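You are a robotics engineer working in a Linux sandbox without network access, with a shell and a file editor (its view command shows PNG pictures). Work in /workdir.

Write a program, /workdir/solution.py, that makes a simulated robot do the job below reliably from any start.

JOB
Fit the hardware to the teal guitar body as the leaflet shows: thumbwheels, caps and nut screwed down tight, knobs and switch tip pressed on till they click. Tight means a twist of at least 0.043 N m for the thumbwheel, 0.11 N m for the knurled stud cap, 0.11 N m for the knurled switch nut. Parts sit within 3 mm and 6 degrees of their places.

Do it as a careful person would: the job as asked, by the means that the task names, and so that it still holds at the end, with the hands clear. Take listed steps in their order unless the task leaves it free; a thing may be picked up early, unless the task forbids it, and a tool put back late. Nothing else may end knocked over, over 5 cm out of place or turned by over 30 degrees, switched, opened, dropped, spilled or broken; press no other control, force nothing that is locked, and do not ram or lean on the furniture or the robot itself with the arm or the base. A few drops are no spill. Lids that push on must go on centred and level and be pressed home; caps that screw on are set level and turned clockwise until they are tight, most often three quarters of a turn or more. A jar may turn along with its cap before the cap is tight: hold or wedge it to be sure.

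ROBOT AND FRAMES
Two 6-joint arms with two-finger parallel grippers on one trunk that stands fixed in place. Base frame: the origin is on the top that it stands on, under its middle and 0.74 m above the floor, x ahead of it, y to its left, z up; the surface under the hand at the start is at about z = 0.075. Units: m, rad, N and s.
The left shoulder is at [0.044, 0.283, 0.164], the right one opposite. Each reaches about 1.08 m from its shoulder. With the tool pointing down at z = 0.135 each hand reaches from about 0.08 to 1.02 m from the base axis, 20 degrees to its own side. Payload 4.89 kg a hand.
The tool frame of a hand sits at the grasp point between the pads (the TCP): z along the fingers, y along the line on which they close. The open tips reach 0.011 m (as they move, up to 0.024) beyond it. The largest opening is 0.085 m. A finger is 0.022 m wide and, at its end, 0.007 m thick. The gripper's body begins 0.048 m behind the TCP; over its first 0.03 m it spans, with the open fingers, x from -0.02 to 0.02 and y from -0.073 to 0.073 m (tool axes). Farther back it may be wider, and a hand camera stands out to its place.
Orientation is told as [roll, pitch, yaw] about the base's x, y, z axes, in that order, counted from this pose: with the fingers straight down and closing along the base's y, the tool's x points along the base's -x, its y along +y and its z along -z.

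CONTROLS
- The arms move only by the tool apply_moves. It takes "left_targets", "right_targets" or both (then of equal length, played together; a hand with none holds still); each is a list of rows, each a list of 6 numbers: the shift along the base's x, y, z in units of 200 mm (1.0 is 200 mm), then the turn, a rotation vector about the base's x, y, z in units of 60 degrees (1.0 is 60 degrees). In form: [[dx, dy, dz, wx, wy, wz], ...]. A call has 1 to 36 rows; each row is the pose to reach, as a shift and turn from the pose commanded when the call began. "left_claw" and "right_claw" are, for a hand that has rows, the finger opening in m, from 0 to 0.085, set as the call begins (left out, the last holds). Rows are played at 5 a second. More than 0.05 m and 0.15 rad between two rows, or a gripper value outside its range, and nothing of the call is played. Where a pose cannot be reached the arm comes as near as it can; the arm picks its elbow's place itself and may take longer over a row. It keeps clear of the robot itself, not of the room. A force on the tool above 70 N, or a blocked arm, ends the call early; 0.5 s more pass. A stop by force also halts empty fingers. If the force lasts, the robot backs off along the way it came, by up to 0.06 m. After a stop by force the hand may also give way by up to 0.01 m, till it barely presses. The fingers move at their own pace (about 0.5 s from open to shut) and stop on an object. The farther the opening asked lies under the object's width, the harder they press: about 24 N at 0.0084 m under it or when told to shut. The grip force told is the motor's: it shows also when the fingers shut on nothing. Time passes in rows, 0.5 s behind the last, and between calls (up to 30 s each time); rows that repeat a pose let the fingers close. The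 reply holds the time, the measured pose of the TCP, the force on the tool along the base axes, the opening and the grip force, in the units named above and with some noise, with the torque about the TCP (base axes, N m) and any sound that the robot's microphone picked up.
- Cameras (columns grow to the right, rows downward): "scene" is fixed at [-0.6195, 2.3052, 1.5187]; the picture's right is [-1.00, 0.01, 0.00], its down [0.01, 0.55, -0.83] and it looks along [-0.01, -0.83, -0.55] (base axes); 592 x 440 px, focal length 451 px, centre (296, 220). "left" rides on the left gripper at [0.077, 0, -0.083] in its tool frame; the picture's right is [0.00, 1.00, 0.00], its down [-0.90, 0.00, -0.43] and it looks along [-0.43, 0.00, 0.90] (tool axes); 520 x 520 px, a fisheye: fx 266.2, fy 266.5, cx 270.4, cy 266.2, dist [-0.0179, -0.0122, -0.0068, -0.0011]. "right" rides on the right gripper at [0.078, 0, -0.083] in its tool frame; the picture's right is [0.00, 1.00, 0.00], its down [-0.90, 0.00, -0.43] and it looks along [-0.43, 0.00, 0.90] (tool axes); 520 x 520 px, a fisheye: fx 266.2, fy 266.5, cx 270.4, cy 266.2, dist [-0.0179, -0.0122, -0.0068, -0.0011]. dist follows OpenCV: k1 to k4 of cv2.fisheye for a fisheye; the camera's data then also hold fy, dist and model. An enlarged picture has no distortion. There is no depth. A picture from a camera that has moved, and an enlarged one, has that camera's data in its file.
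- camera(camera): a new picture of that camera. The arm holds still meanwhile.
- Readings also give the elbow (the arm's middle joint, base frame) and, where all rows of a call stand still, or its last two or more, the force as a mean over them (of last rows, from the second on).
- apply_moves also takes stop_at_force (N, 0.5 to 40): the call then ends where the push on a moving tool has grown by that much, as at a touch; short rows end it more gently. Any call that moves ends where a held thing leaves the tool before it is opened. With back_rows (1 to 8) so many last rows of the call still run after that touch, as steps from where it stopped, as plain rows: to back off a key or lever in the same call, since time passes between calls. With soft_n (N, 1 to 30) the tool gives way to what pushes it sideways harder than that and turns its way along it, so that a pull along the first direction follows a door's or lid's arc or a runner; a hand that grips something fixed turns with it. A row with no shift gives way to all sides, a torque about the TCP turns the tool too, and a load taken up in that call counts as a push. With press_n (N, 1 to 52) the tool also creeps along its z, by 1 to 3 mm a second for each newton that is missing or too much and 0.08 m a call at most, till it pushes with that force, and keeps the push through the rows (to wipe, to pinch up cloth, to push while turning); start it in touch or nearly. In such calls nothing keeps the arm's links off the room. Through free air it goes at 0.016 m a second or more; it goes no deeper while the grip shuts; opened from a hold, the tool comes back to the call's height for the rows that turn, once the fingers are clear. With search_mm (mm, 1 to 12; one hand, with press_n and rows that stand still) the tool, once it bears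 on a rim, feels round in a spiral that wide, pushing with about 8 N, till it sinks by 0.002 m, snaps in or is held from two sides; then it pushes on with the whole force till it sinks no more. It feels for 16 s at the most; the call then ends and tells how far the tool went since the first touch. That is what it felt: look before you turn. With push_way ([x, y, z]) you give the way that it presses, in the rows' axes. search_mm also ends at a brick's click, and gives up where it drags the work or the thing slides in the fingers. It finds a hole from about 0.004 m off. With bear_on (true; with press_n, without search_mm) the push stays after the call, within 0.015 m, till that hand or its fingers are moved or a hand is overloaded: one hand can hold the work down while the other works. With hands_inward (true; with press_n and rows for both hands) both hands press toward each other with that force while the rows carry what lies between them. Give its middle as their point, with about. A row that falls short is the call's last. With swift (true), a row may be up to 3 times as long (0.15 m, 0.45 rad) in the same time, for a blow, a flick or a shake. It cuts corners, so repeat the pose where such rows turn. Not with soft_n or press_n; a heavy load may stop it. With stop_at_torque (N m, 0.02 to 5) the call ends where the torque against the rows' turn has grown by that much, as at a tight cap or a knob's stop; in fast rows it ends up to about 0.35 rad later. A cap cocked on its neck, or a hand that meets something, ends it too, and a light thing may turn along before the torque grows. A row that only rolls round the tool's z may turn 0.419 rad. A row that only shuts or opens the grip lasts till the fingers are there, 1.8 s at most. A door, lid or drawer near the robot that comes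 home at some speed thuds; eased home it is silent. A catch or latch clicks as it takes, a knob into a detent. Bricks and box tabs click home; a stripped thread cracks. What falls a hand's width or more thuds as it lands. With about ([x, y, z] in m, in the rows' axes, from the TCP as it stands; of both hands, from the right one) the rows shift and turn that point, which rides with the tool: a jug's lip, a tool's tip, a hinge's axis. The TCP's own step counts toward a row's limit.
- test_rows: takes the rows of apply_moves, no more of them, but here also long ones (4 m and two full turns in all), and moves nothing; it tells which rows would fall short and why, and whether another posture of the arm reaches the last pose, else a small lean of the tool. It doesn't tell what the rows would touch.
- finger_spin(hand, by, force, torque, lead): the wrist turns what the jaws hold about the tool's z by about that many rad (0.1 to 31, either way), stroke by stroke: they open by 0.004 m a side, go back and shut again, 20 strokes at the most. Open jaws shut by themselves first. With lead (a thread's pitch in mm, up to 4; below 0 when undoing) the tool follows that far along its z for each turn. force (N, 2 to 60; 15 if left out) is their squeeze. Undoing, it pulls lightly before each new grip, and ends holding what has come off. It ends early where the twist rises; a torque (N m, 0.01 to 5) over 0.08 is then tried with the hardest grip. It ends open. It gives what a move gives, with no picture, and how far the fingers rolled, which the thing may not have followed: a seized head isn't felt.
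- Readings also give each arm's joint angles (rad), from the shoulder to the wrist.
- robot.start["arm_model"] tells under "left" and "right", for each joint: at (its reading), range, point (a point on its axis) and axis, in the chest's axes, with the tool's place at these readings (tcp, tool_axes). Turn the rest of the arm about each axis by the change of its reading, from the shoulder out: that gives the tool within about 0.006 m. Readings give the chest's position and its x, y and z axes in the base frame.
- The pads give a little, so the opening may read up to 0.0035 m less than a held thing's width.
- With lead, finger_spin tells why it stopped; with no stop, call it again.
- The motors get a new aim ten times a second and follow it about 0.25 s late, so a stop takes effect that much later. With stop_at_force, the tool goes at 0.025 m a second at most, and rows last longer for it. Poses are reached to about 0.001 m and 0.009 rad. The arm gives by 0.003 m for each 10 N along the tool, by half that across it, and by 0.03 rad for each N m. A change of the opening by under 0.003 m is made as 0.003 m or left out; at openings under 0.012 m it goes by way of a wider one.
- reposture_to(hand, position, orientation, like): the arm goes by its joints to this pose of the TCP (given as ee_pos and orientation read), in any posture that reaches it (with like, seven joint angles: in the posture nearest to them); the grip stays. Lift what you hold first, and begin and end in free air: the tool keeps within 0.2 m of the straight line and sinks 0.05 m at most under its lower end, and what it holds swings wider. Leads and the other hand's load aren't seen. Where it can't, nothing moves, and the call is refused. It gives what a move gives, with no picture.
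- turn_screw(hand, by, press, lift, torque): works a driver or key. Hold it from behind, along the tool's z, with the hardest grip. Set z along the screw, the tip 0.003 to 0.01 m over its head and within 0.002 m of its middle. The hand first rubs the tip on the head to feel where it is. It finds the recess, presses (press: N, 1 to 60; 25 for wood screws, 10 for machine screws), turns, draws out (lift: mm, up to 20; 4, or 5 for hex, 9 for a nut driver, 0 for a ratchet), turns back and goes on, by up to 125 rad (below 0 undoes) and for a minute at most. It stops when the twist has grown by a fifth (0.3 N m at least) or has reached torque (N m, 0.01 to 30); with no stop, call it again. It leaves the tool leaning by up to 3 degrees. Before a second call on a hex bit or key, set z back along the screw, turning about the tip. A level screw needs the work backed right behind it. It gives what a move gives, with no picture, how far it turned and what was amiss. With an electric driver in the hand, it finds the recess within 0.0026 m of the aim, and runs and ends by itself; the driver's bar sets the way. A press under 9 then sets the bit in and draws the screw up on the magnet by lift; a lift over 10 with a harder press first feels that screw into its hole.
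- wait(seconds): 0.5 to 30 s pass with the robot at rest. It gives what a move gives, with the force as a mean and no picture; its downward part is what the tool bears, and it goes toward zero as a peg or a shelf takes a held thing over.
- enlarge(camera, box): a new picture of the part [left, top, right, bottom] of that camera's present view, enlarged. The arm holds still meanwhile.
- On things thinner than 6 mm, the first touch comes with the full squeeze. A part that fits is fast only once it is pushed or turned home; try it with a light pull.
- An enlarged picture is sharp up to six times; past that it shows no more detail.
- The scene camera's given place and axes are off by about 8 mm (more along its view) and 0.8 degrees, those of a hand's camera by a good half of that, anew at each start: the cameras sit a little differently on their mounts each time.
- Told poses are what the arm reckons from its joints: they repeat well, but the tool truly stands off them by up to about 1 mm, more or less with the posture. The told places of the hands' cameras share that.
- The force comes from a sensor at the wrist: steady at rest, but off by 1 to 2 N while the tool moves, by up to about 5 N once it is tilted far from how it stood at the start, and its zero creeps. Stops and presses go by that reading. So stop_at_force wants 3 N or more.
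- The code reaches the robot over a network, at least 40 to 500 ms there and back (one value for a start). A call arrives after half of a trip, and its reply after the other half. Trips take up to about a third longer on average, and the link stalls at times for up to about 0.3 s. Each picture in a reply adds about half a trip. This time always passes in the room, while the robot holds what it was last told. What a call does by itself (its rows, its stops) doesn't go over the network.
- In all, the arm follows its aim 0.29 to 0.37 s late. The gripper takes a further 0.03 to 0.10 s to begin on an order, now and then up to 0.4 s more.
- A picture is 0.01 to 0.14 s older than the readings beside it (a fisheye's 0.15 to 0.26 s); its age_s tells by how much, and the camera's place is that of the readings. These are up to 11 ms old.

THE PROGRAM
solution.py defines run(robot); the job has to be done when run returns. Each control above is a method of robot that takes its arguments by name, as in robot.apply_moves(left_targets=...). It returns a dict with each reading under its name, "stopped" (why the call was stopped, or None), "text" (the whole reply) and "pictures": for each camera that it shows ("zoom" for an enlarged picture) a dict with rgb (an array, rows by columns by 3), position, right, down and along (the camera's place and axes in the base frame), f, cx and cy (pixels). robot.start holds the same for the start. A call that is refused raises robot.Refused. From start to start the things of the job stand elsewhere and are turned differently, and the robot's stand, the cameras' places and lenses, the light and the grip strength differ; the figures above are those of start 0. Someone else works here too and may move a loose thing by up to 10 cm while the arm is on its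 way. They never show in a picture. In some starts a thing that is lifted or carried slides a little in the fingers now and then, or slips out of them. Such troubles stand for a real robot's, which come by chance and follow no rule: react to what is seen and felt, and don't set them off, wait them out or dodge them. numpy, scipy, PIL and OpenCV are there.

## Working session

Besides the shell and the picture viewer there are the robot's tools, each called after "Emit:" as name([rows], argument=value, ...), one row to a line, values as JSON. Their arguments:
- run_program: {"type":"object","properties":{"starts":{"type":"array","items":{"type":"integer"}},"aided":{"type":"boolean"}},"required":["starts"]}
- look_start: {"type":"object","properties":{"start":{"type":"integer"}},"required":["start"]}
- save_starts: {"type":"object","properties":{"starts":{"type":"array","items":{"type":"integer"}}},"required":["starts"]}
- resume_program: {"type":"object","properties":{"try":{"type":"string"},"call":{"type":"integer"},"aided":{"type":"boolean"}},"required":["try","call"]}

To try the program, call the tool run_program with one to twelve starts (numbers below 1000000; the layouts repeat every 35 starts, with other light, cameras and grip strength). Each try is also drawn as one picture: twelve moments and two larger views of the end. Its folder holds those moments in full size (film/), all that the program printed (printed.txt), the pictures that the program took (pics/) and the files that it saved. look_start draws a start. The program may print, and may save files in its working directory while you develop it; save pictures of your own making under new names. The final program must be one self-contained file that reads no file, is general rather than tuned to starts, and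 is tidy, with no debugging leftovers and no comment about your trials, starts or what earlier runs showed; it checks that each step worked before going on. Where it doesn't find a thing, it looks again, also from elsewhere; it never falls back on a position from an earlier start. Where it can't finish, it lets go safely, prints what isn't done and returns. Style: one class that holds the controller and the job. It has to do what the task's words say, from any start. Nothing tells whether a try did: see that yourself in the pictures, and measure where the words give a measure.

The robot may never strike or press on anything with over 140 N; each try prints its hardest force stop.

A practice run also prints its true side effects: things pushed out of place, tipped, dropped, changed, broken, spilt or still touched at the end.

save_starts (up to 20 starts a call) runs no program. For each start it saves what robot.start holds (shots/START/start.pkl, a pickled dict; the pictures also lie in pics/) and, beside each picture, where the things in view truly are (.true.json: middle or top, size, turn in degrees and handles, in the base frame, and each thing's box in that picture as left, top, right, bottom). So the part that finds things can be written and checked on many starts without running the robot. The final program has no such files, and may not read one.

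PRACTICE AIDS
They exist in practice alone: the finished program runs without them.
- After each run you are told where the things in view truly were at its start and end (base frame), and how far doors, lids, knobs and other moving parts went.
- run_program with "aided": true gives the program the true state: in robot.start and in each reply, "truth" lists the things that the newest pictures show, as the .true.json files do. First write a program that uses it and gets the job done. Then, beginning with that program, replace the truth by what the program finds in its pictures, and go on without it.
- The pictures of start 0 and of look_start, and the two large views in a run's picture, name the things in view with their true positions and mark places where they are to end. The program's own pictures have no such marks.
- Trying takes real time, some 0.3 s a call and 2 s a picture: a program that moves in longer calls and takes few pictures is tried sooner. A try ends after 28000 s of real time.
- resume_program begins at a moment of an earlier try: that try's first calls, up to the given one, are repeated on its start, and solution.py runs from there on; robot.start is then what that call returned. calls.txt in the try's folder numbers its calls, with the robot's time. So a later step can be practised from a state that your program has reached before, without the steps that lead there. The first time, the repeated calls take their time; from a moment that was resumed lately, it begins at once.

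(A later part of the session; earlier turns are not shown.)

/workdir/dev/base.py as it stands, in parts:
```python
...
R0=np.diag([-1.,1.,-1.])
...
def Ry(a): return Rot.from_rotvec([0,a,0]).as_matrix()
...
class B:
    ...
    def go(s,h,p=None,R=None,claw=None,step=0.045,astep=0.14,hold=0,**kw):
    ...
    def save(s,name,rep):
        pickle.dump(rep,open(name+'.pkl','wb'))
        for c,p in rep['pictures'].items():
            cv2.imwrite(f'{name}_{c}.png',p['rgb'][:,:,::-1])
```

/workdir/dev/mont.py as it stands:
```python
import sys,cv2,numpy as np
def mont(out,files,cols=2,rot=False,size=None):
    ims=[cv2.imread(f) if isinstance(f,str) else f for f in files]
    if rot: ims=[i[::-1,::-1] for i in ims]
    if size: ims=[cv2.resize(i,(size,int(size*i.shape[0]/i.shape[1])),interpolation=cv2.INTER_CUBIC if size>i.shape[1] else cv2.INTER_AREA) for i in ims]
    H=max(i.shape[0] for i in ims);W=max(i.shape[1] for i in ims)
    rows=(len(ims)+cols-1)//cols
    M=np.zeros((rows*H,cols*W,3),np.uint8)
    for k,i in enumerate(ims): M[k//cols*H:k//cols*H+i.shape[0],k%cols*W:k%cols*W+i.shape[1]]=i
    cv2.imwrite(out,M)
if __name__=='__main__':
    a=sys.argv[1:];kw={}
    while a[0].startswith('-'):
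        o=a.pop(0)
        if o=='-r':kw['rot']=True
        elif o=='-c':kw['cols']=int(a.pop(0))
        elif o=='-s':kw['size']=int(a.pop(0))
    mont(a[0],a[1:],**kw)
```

View /workdir/pics/m.png

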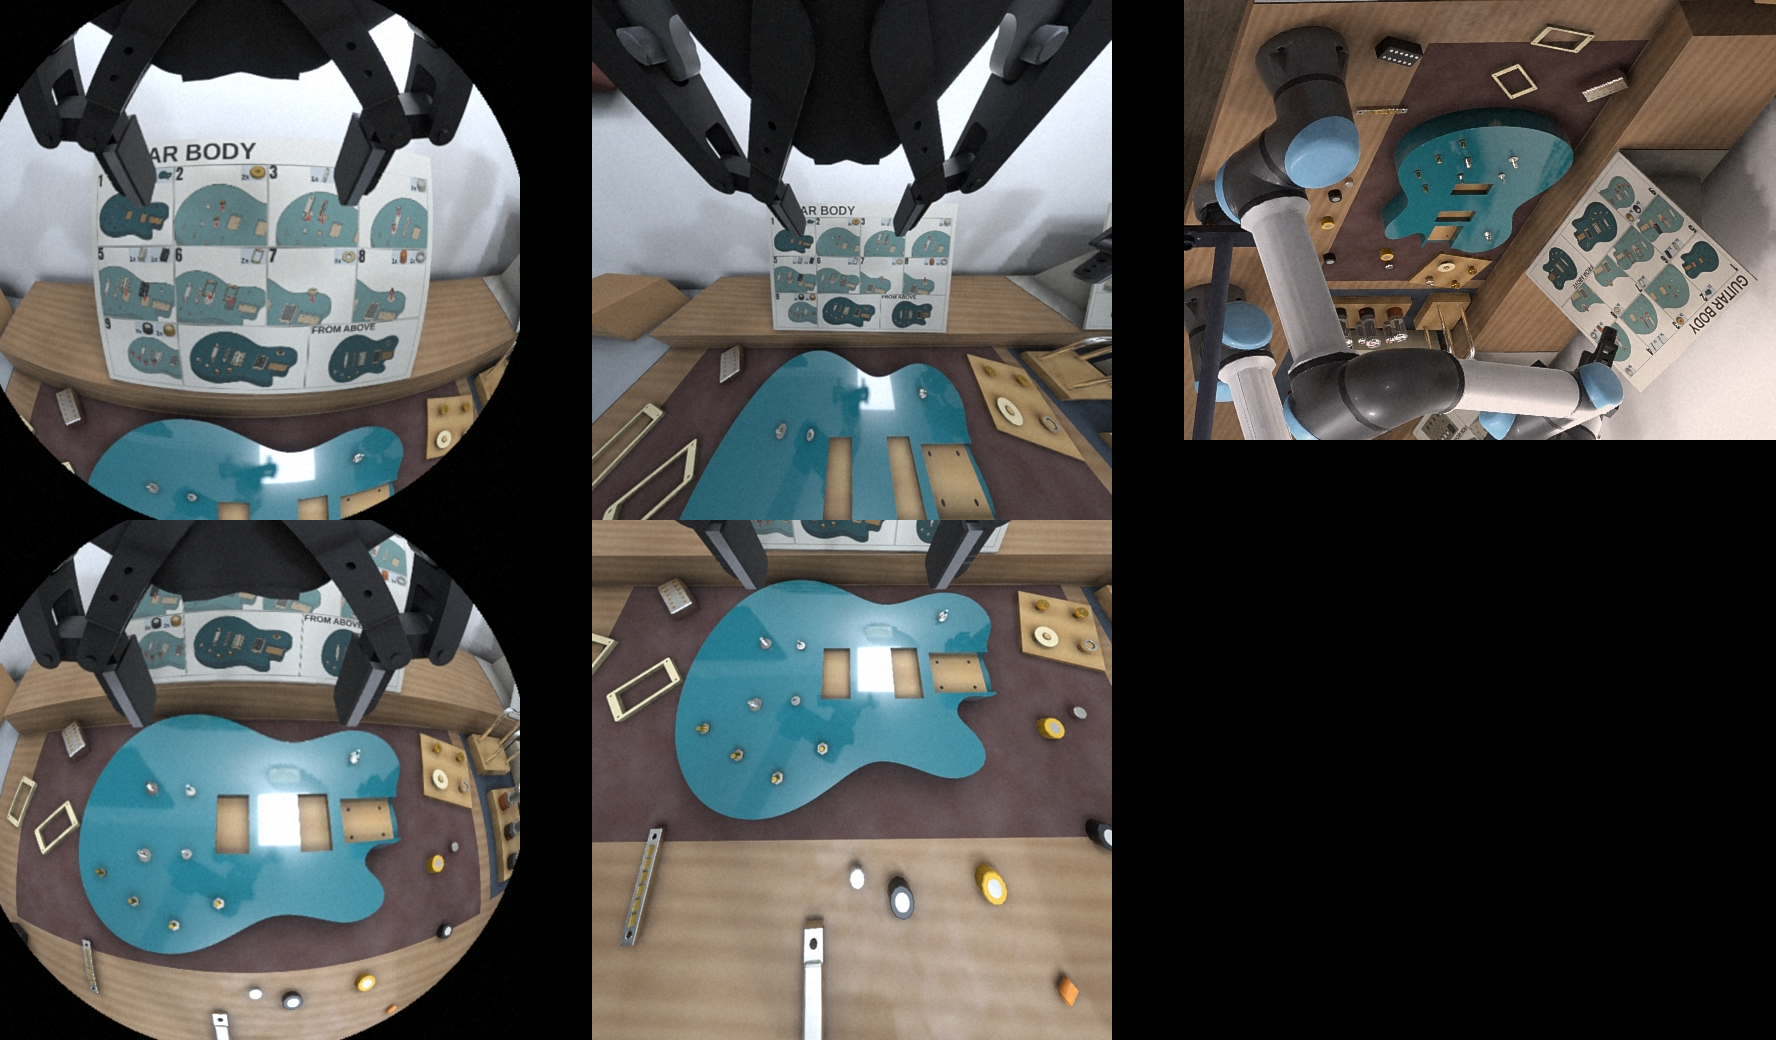

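```bash
cd /workdir; cat dev/base.py > solution.py; cat >> solution.py <<'EOF'
def run(robot):
    b=B(robot)
    r=b.go('left',[0.62,0.05,0.40],Ry(-0.62)@R0)
    r=robot.camera(camera='left'); b.save('a',r)
    k=0
    for y in (280,215,150,85):
        for x in (340,265,190,115):
            r=robot.enlarge(camera='left',box=[x-5,y-5,x+85,y+85]); b.save('z%02d'%k,r); k+=1
            print(r['text'])
EOF
```

```text
(no output)
```

Emit:
run_program(starts=[0])

```text
start 0: the program ran to its end; ended at 8 s after 18 calls; force stops 0; side effects: none; picture: runs/004_start0/film.png
truly, at the start (base frame, m): black pickup middle [0.215, 0.44, 0.013], turned 68.0 degrees; pickup ring middle [0.477, 0.458, 0.004], turned 74.0 degrees; silver pickup middle [0.589, 0.342, 0.013], turned 129.0 degrees; pickup ring middle [0.438, 0.347, 0.004], turned -140.0 degrees; saddle bridge middle [0.235, 0.267, 0.007], turned -88.0 degrees; tailpiece middle [0.151, 0.082, 0.008], turned 93.0 degrees; round switch plate middle [0.511, -0.26, 0.018], turned -105.0 degrees; thumbwheel middle [0.569, -0.276, 0.02], turned -105.0 degrees; knurled stud cap middle [0.4, -0.269, 0.006], turned 9.0 degrees; thumbwheel middle [0.553, -0.334, 0.02], turned -105.0 degrees; knurled stud cap middle [0.237, 0.041, 0.006], turned -17.0 degrees; knurled switch nut middle [0.495, -0.318, 0.02], turned -105.0 degrees; switch tip middle [0.158, -0.152, 0.005], turned 130.0 degrees; gold control knob middle [0.38, -0.222, 0.008], turned -37.0 degrees; gold control knob middle [0.231, -0.099, 0.008], turned -31.0 degrees; black control knob middle [0.269, -0.239, 0.008], turned 102.0 degrees
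truly, at the end (base frame, m): black pickup middle [0.215, 0.44, 0.013], turned 68.0 degrees; pickup ring middle [0.477, 0.458, 0.004], turned 74.0 degrees; silver pickup middle [0.589, 0.342, 0.013], turned 129.0 degrees; pickup ring middle [0.438, 0.347, 0.004], turned -140.0 degrees; saddle bridge middle [0.235, 0.267, 0.007], turned -88.0 degrees; round switch plate middle [0.511, -0.26, 0.018], turned -105.0 degrees; thumbwheel middle [0.569, -0.276, 0.02], turned -105.0 degrees; knurled stud cap middle [0.4, -0.269, 0.006], turned 9.0 degrees; thumbwheel middle [0.553, -0.334, 0.02], turned -105.0 degrees; knurled stud cap middle [0.237, 0.041, 0.006], turned -17.0 degrees; knurled switch nut middle [0.495, -0.318, 0.02], turned -105.0 degrees; gold control knob middle [0.38, -0.222, 0.008], turned -37.0 degrees; gold control knob middle [0.231, -0.099, 0.008], turned -31.0 degrees; black control knob middle [0.269, -0.239, 0.008], turned 102.0 degrees; black control knob middle [0.222, -0.003, 0.008], turned 76.0 degrees; guard rail middle [0.589, -0.46, 0.074], turned 0.0 degrees
4.26 times; it has an f, cx and cy of its own
5.27 times; it has an f, cx and cy of its own
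5.24 times; it has an f, cx and cy of its own
4.15 times; it has an f, cx and cy of its own
4.57 times; it has an f, cx and cy of its own
5.52 times; it has an f, cx and cy of its own
5.49 times; it has an f, cx and cy of its own
4.45 times; it has an f, cx and cy of its own
4.05 times; it has an f, cx and cy of its own
4.98 times; it has an f, cx and cy of its own
4.94 times; it has an f, cx and cy of its own
3.93 times; it has an f, cx and cy of its own
2.96 times; it has an f, cx and cy of its own
3.78 times; it has an f, cx and cy of its own
3.73 times; it has an f, cx and cy of its own
2.89 times; it has an f, cx and cy of its own
```

```bash
cd /workdir/runs/004_start0; python3 ../../dev/mont.py -r -c 4 /workdir/pics/m.png z0[0-7]_zoom.png;  python3 ../../dev/mont.py -r -c 4 /workdir/pics/m2.png z0[89]_zoom.png z1[01]_zoom.png
```

```text
(no output)
```

View /workdir/pics/m.png

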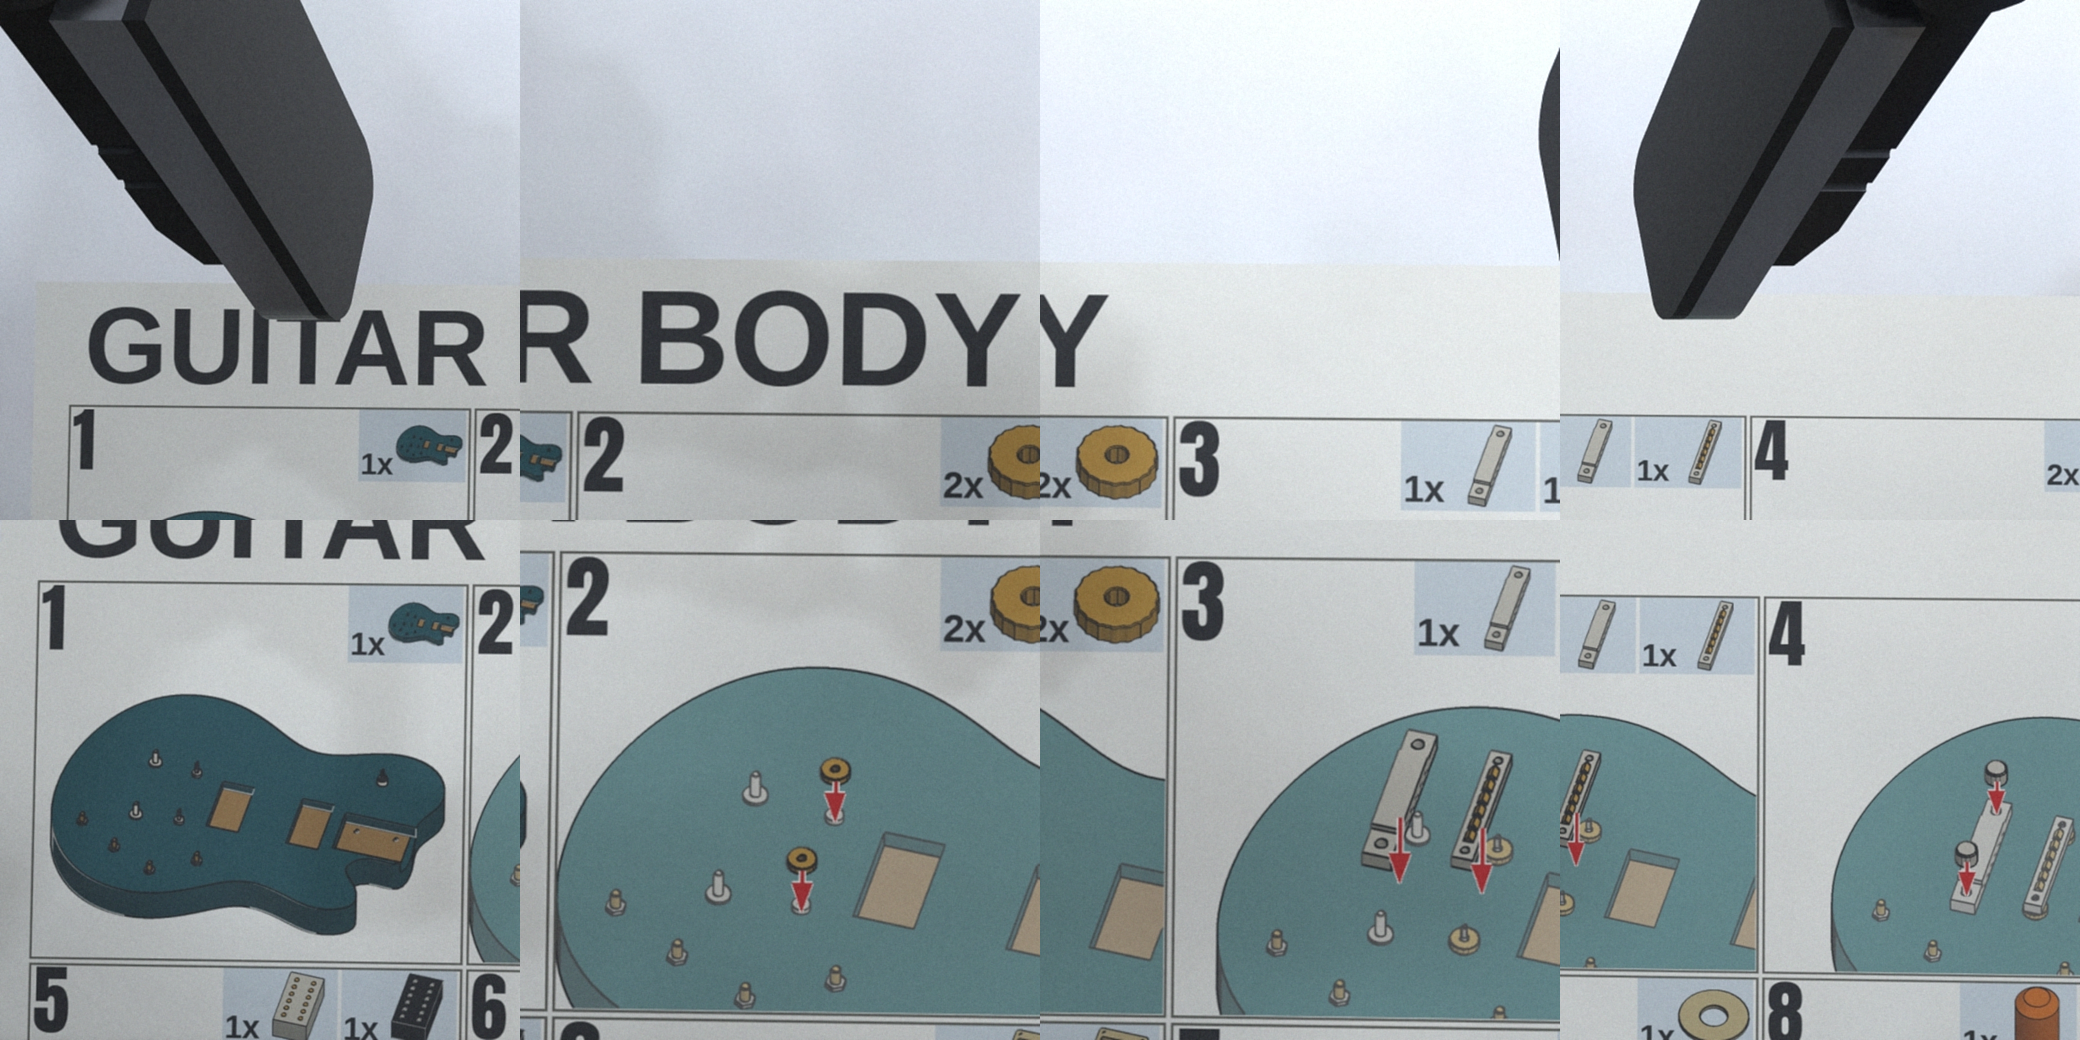

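View /workdir/pics/m2.png

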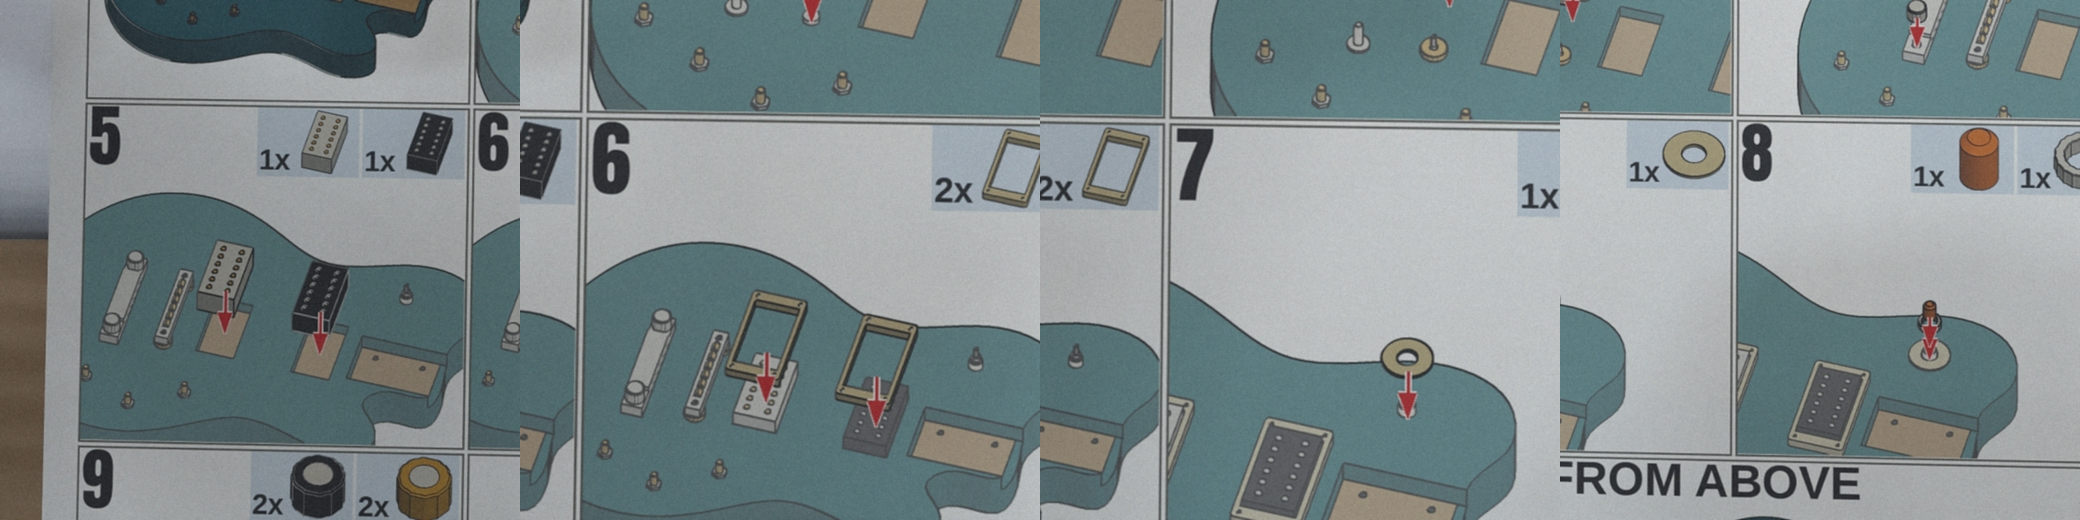

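```bash
cd /workdir/runs/004_start0; python3 ../../dev/mont.py -r -c 4 /workdir/pics/m.png z1[2-5]_zoom.png
```

```text
(no output)
```

View /workdir/pics/m.png

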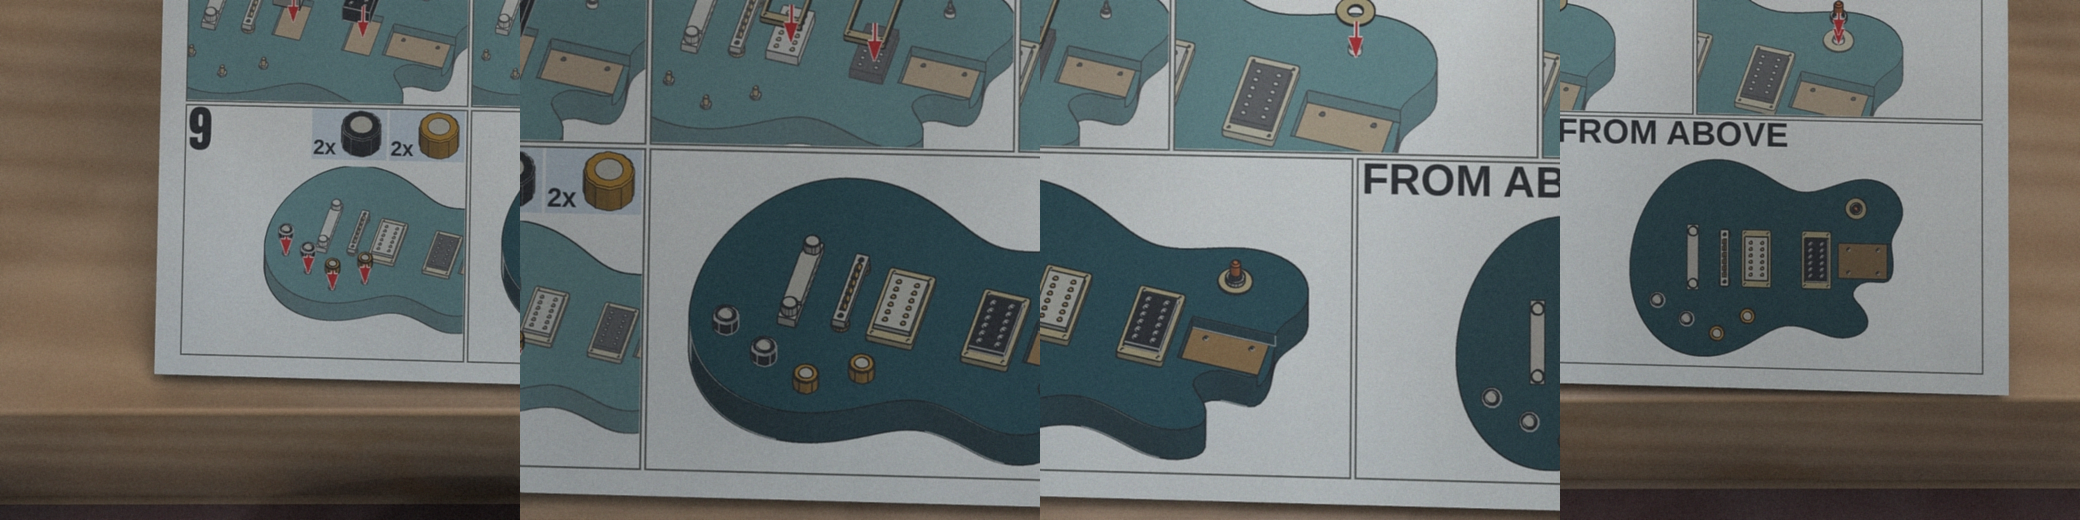

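Emit:
save_starts(starts=[35,36,37,38,70,71])

```text
shots/35: start.pkl, pics/000_scene.true.json, pics/000_right.true.json, pics/000_left.true.json
shots/36: start.pkl, pics/000_scene.true.json, pics/000_right.true.json, pics/000_left.true.json
shots/37: start.pkl, pics/000_scene.true.json, pics/000_right.true.json, pics/000_left.true.json
shots/38: start.pkl, pics/000_scene.true.json, pics/000_right.true.json, pics/000_left.true.json
shots/70: start.pkl, pics/000_scene.true.json, pics/000_right.true.json, pics/000_left.true.json
shots/71: start.pkl, pics/000_scene.true.json, pics/000_right.true.json, pics/000_left.true.json
```

```bash
cd /workdir; cat > dev/geo.py <<'EOF'
import numpy as np, cv2, pickle, json
def project(pic,P):
    P=np.asarray(P,float); d=P-pic['position']
    x,y,z=d@pic['right'],d@pic['down'],d@pic['along']
    if pic.get('model')=='fisheye':
        r=np.hypot(x,y); th=np.arctan2(r,z); k=pic['dist']; t2=th*th
        td=th*(1+t2*(k[0]+t2*(k[1]+t2*(k[2]+t2*k[3])))); s=td/np.maximum(r,1e-12)
        u=pic['cx']+pic['f']*x*s; v=pic['cy']+pic['fy']*y*s
        u=np.where(th>1.35,-1e4,u)
    else:
        u=pic['cx']+pic['f']*x/z; v=pic['cy']+pic.get('fy',pic['f'])*y/z
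    return np.stack([u,v],-1)
def ortho(pic,x0,x1,y0,y1,z,res):
    xs=np.arange(x1,x0,-res); ys=np.arange(y1,y0,-res)
    X,Y=np.meshgrid(xs,ys,indexing='ij')
    uv=project(pic,np.stack([X,Y,np.full_like(X,z)],-1)).astype(np.float32)
    return cv2.remap(pic['rgb'],uv[...,0],uv[...,1],cv2.INTER_CUBIC)
EOF
python3 - <<'EOF'
import sys; sys.path.insert(0,'dev')
from geo import *; from mont import mont
ims=[]
for s in range(20):
    st=pickle.load(open(f'shots/{s}/start.pkl','rb'))
    im=st['pictures']['left']['rgb'][::-1,::-1,::-1].copy()
    cv2.putText(im,str(s),(10,30),0,1,(0,255,255),2)
    ims.append(im)
mont('pics/m.png',ims[:12],cols=4); mont('pics/m2.png',ims[12:],cols=4)
import collections
D=collections.defaultdict(list)
for s in range(20):
    st=pickle.load(open(f'shots/{s}/start.pkl','rb'))
    print(s,st['left_ee_pos'],st['right_ee_pos'],st['chest position'],st['arm_model']['left']['point'][0], st['pictures']['left']['f'],st['pictures']['left']['cx'],st['pictures']['left']['cy'],st['pictures']['scene']['position'])
    seen=set()
    for c in('left','right','scene'):
        for t in json.load(open(f'shots/{s}/pics/000_{c}.true.json'))['things']:
            k=(t['name'],tuple(t['centre']))
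            if k in seen: continue
            seen.add(k); D[t['name']].append(t['centre']+[t['yaw'],t['tilt']]+t['size'])
np.set_printoptions(precision=3,suppress=True,linewidth=200)
for k,v in D.items():
    v=np.array(v); print(k,len(v),v.min(0),v.max(0))
EOF
```

```text
0 [0.5104, 0.2339, 0.3234] [0.609, -0.3086, 0.2899] [0.0, -0.0002, 0.164] [0.06, 0.42, 0.0] 266.2 270.4 266.2 [-0.6195  2.3052  1.5187]
1 [0.5567, 0.0698, 0.309] [0.5453, -0.3384, 0.36] [0.0001, -0.0, 0.1641] [0.06, 0.42, 0.0] 266.2 270.4 266.2 [-0.1943  1.6292  1.1068]
2 [0.5363, 0.167, 0.3035] [0.5174, -0.2169, 0.3023] [-0.0, 0.0002, 0.164] [0.06, 0.42, 0.0] 266.2 270.4 266.2 [-0.4035  2.0959  1.0097]
3 [0.5303, 0.1838, 0.256] [0.6465, -0.2712, 0.2735] [-0.0001, 0.0, 0.1639] [0.06, 0.42, 0.0] 266.2 270.4 266.2 [-0.6786 -0.8739  1.5782]
4 [0.664, 0.2129, 0.2532] [0.5064, -0.2419, 0.3597] [-0.0002, -0.0001, 0.1638] [0.06, 0.42, 0.0] 266.2 270.4 266.2 [-0.5838 -1.0392  1.4484]
5 [0.5346, 0.1716, 0.2708] [0.5662, -0.3022, 0.2695] [0.0001, 0.0001, 0.1639] [0.06, 0.42, 0.0] 266.2 270.4 266.2 [-9.600e-02 -6.000e-04  8.316e-01]
6 [0.5864, 0.1628, 0.2616] [0.5582, -0.3096, 0.3265] [0.0001, 0.0, 0.1639] [0.06, 0.42, 0.0] 266.2 270.4 266.2 [-0.9906  1.4695  1.2755]
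7 [0.677, 0.3514, 0.2934] [0.5355, -0.1677, 0.2902] [-0.0, 0.0, 0.1641] [0.06, 0.42, 0.0] 266.2 270.4 266.2 [-0.5974  2.5055  1.168 ]
8 [0.5424, 0.1435, 0.2751] [0.5636, -0.3128, 0.3005] [0.0001, -0.0, 0.1641] [0.06, 0.42, 0.0] 266.2 270.4 266.2 [-0.2073  1.6838  0.8897]
9 [0.6044, 0.2686, 0.355] [0.6394, -0.2565, 0.2823] [0.0, -0.0, 0.1642] [0.06, 0.42, 0.0] 266.2 270.4 266.2 [-0.4438  1.596   1.2291]
10 [0.6404, 0.0973, 0.2532] [0.5225, -0.3033, 0.3281] [0.0002, -0.0, 0.164] [0.06, 0.42, 0.0] 266.2 270.4 266.2 [-0.0901  0.0096  0.8373]
11 [0.5189, 0.2122, 0.3516] [0.5314, -0.1804, 0.2559] [0.0002, 0.0001, 0.1641] [0.06, 0.42, 0.0] 266.2 270.4 266.2 [-0.8998  2.2364  0.809 ]
12 [0.5944, 0.2265, 0.2791] [0.5214, -0.2074, 0.2959] [-0.0, -0.0002, 0.1639] [0.06, 0.42, 0.0] 266.2 270.4 266.2 [-0.0922  0.0137  0.836 ]
13 [0.6205, 0.216, 0.3164] [0.5093, -0.3396, 0.2755] [-0.0001, 0.0, 0.164] [0.06, 0.42, 0.0] 266.2 270.4 266.2 [-2.0172  2.6588  1.1654]
14 [0.5438, 0.1406, 0.2614] [0.4985, -0.2564, 0.3493] [-0.0, -0.0001, 0.1638] [0.06, 0.42, 0.0] 266.2 270.4 266.2 [-0.599   1.721   1.0253]
15 [0.5045, 0.2449, 0.2931] [0.5291, -0.1863, 0.3281] [-0.0001, -0.0001, 0.1641] [0.06, 0.42, 0.0] 266.2 270.4 266.2 [-1.4812  1.8216  1.3058]
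16 [0.3954, 0.4954, 0.3452] [0.4744, -0.0211, 0.2789] [0.0, 0.0001, 0.1641] [0.06, 0.42, 0.0] 266.2 270.4 266.2 [-0.5372  2.1589  1.3136]
17 [0.5132, 0.2251, 0.3288] [0.58, -0.2187, 0.3218] [-0.0002, -0.0, 0.164] [0.06, 0.42, 0.0] 266.2 270.4 266.2 [-0.9265  2.3394  1.4114]
18 [0.6846, 0.2694, 0.2515] [0.63, -0.2423, 0.2521] [-0.0, -0.0, 0.1641] [0.06, 0.42, 0.0] 266.2 270.4 266.2 [-0.7449 -0.9493  1.546 ]
19 [0.5153, 0.2221, 0.3267] [0.5322, -0.1781, 0.2778] [-0.0, 0.0001, 0.1641] [0.06, 0.42, 0.0] 266.2 270.4 266.2 [-0.3759 -1.0864  1.3541]
black pickup 19 [   0.215    0.274    0.013 -167.       0.       0.036    0.068    0.025] [  0.592   0.655   0.013 158.      0.      0.036   0.068   0.025]
pickup ring 40 [   0.129    0.057    0.004 -171.       0.       0.046    0.09     0.008] [  0.545   0.697   0.004 179.      0.      0.046   0.09    0.008]
silver pickup 20 [   0.24     0.209    0.013 -138.       0.       0.036    0.068    0.025] [  0.591   0.579   0.013 176.      0.      0.036   0.068   0.025]
saddle bridge 20 [   0.132    0.086    0.007 -155.       0.       0.013    0.088    0.013] [  0.526   0.491   0.007 178.      0.      0.013   0.088   0.013]
tailpiece 18 [   0.081    0.05     0.008 -179.       0.       0.018    0.102    0.015] [  0.565   0.565   0.008 170.      0.      0.018   0.102   0.015]
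round switch plate 20 [   0.346   -0.316    0.018 -105.       0.       0.034    0.034    0.002] [  0.537  -0.023   0.018 -68.      0.      0.034   0.034   0.002]
thumbwheel 40 [   0.402   -0.377    0.02  -105.       0.       0.018    0.018    0.005] [  0.597  -0.025   0.02  -68.      0.      0.018   0.018   0.005]
knurled stud cap 36 [   0.117   -0.425    0.006 -178.       0.       0.016    0.016    0.012] [  0.59    0.086   0.006 179.      0.      0.016   0.016   0.012]
knurled switch nut 20 [   0.342   -0.376    0.02  -105.       0.       0.019    0.019    0.006] [  0.537  -0.083   0.02  -68.      0.      0.019   0.019   0.006]
switch tip 20 [   0.158   -0.367    0.005 -157.      90.       0.01     0.01     0.015] [  0.463   0.106   0.005 163.     90.      0.01    0.01    0.015]
gold control knob 38 [   0.1     -0.409    0.008 -172.       0.       0.025    0.025    0.016] [  0.598   0.005   0.008 179.      0.      0.025   0.025   0.016]
black control knob 23 [   0.116   -0.364    0.008 -178.       0.       0.025    0.025    0.016] [  0.591   0.007   0.008 174.      0.      0.025   0.025   0.016]
guard rail 2 [ 0.541 -0.46   0.074  0.     0.     0.008  0.105  0.14 ] [ 0.589 -0.46   0.074  0.     0.     0.008  0.105  0.14 ]
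peg board 2 [  0.539  -0.308   0.011 -90.      0.      0.12    0.12    0.021] [  0.567  -0.278   0.011 -82.      0.      0.12    0.12    0.021]
guitar body leaflet 2 [  0.623   0.067   0.208 -91.      0.      0.42    0.193   0.265] [  0.735   0.151   0.208 -90.      0.      0.42    0.193   0.265]
```

View /workdir/pics/m.png

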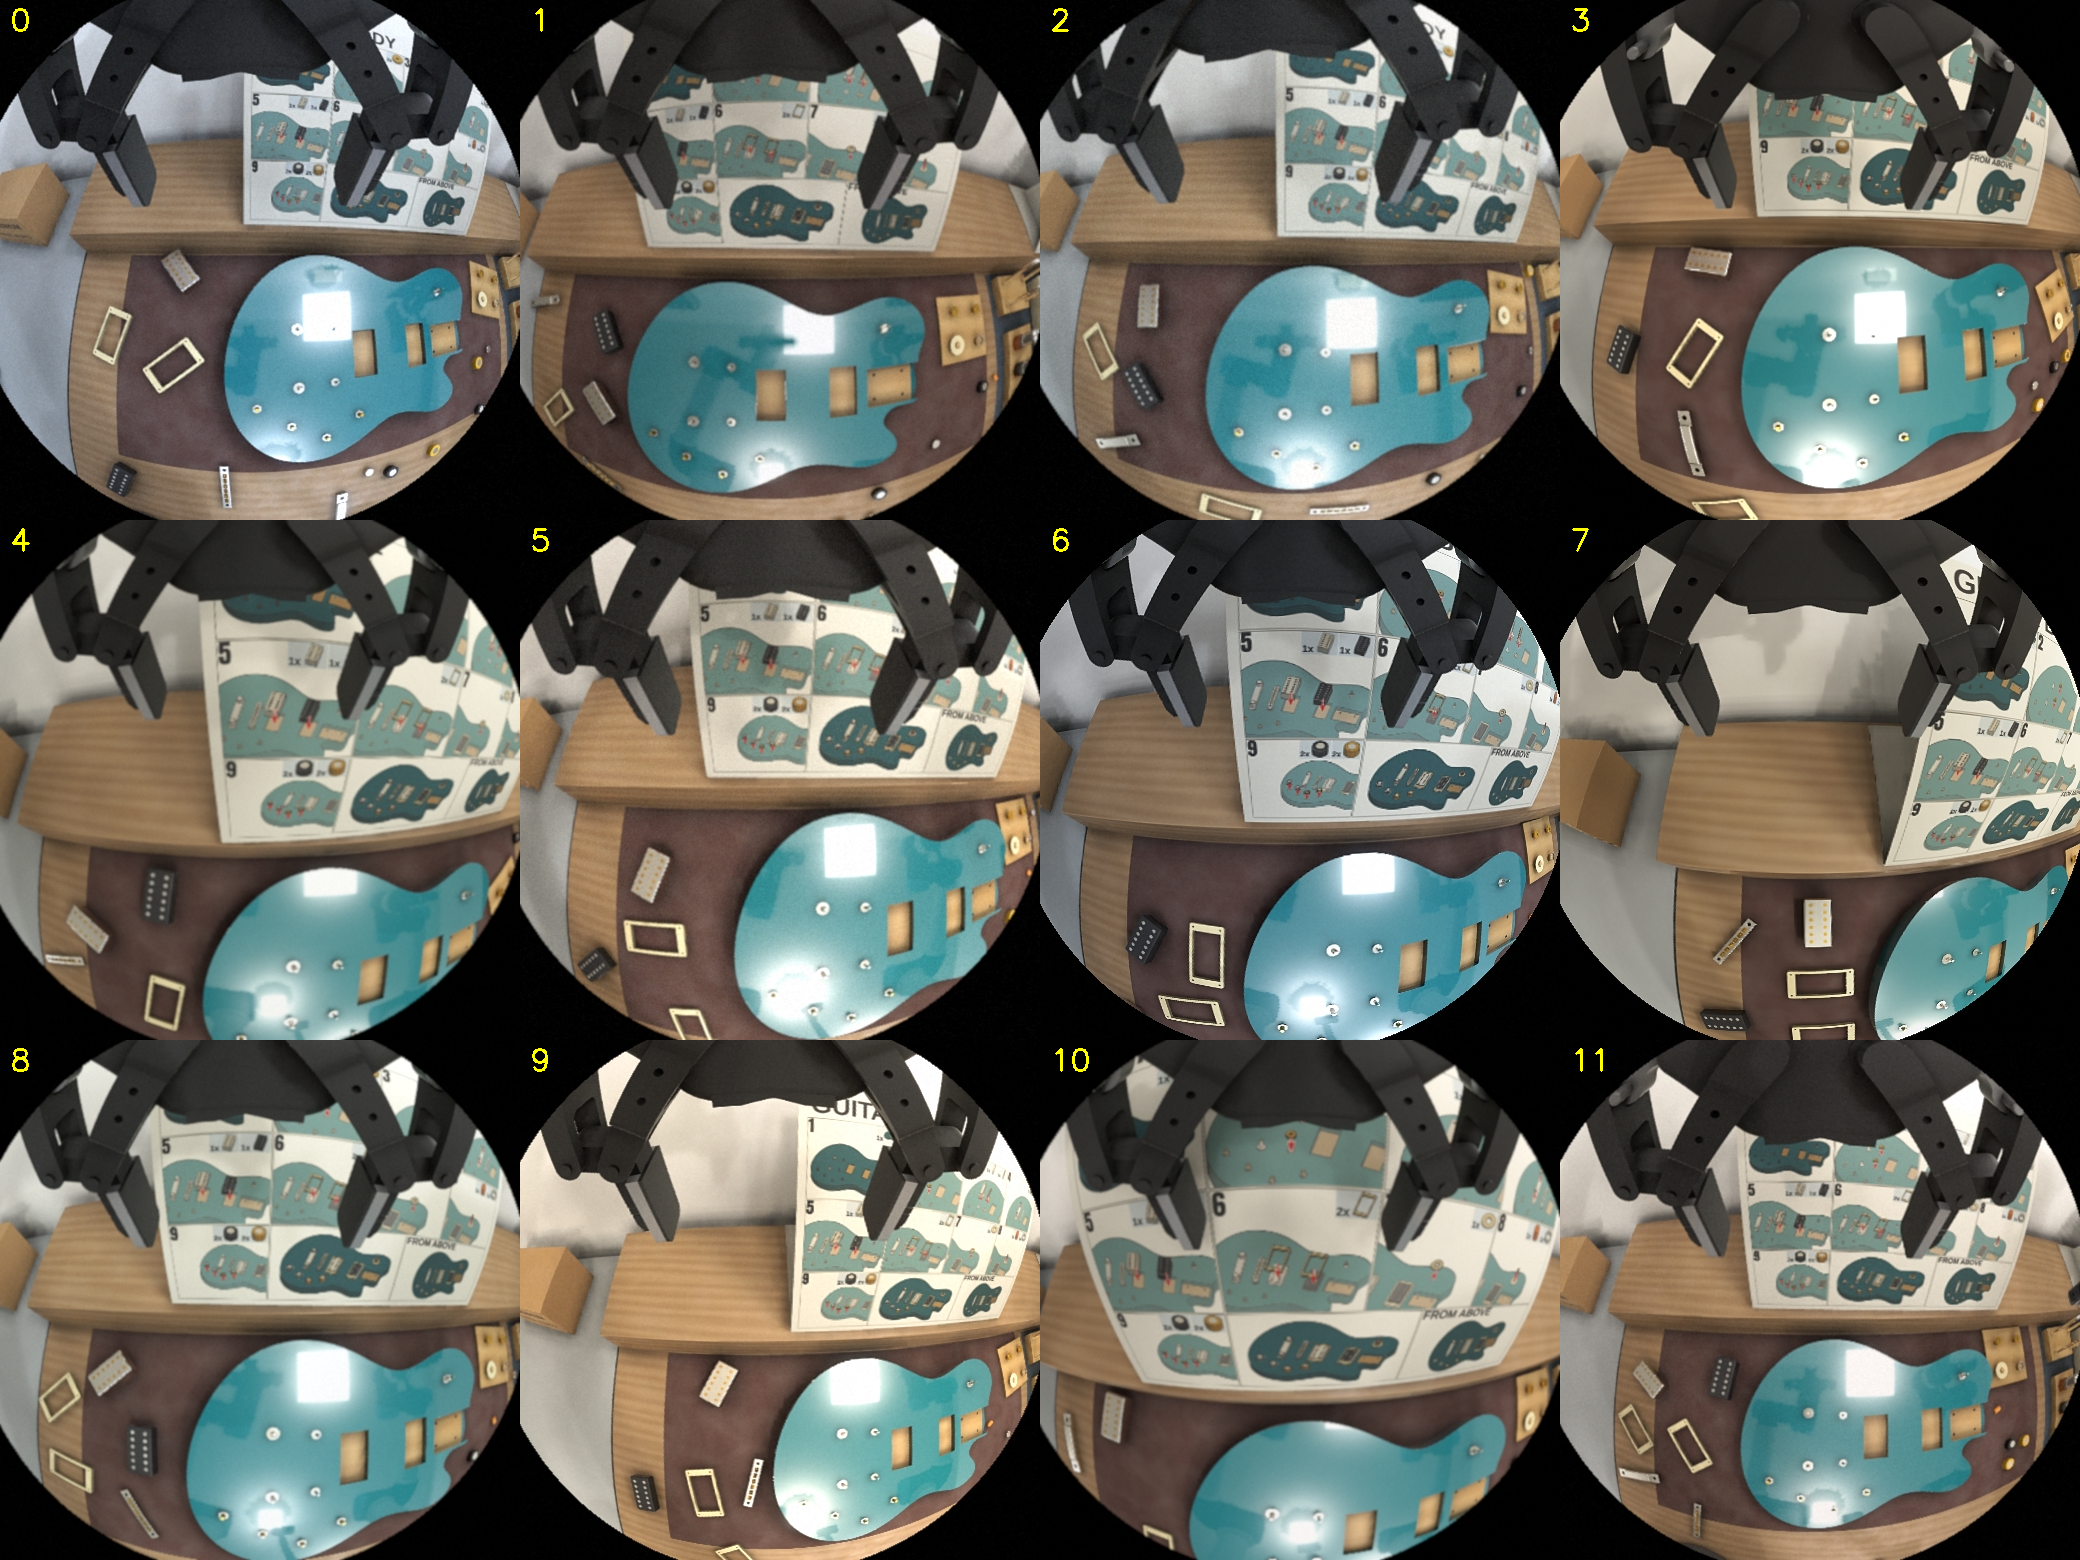

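```bash
cd /workdir; python3 - <<'EOF'
import sys; sys.path.insert(0,'dev')
from geo import *; from mont import mont
ims=[]
for s in range(20):
    st=pickle.load(open(f'shots/{s}/start.pkl','rb'))
    res=0.0025
    a=ortho(st['pictures']['left'],-0.05,0.8,-0.65,0.8,0.0,res); b=ortho(st['pictures']['right'],-0.05,0.8,-0.65,0.8,0,res)
    ym=(st['left_ee_pos'][1]+st['right_ee_pos'][1])/2; c=int((0.8-ym)/res)
    im=np.concatenate([a[:,:c],b[:,c:]],1)[:,:,::-1].copy()
    for cc in('left','right','scene'):
        for t in json.load(open(f'shots/{s}/pics/000_{cc}.true.json'))['things']:
            cv2.circle(im,(int((0.8-t['centre'][1])/res),int((0.8-t['centre'][0])/res)),6,(255,0,255),1)
    for y in(0.42,-0.42): cv2.circle(im,(int((0.8-y)/res),int((0.8-0.06)/res)),int(0.075/res),(0,255,0),1)
    cv2.putText(im,str(s),(10,30),0,1,(0,255,255),2)
    ims.append(im)
mont('pics/m.png',ims,cols=4,size=500)
EOF
```

```text
(no output)
```

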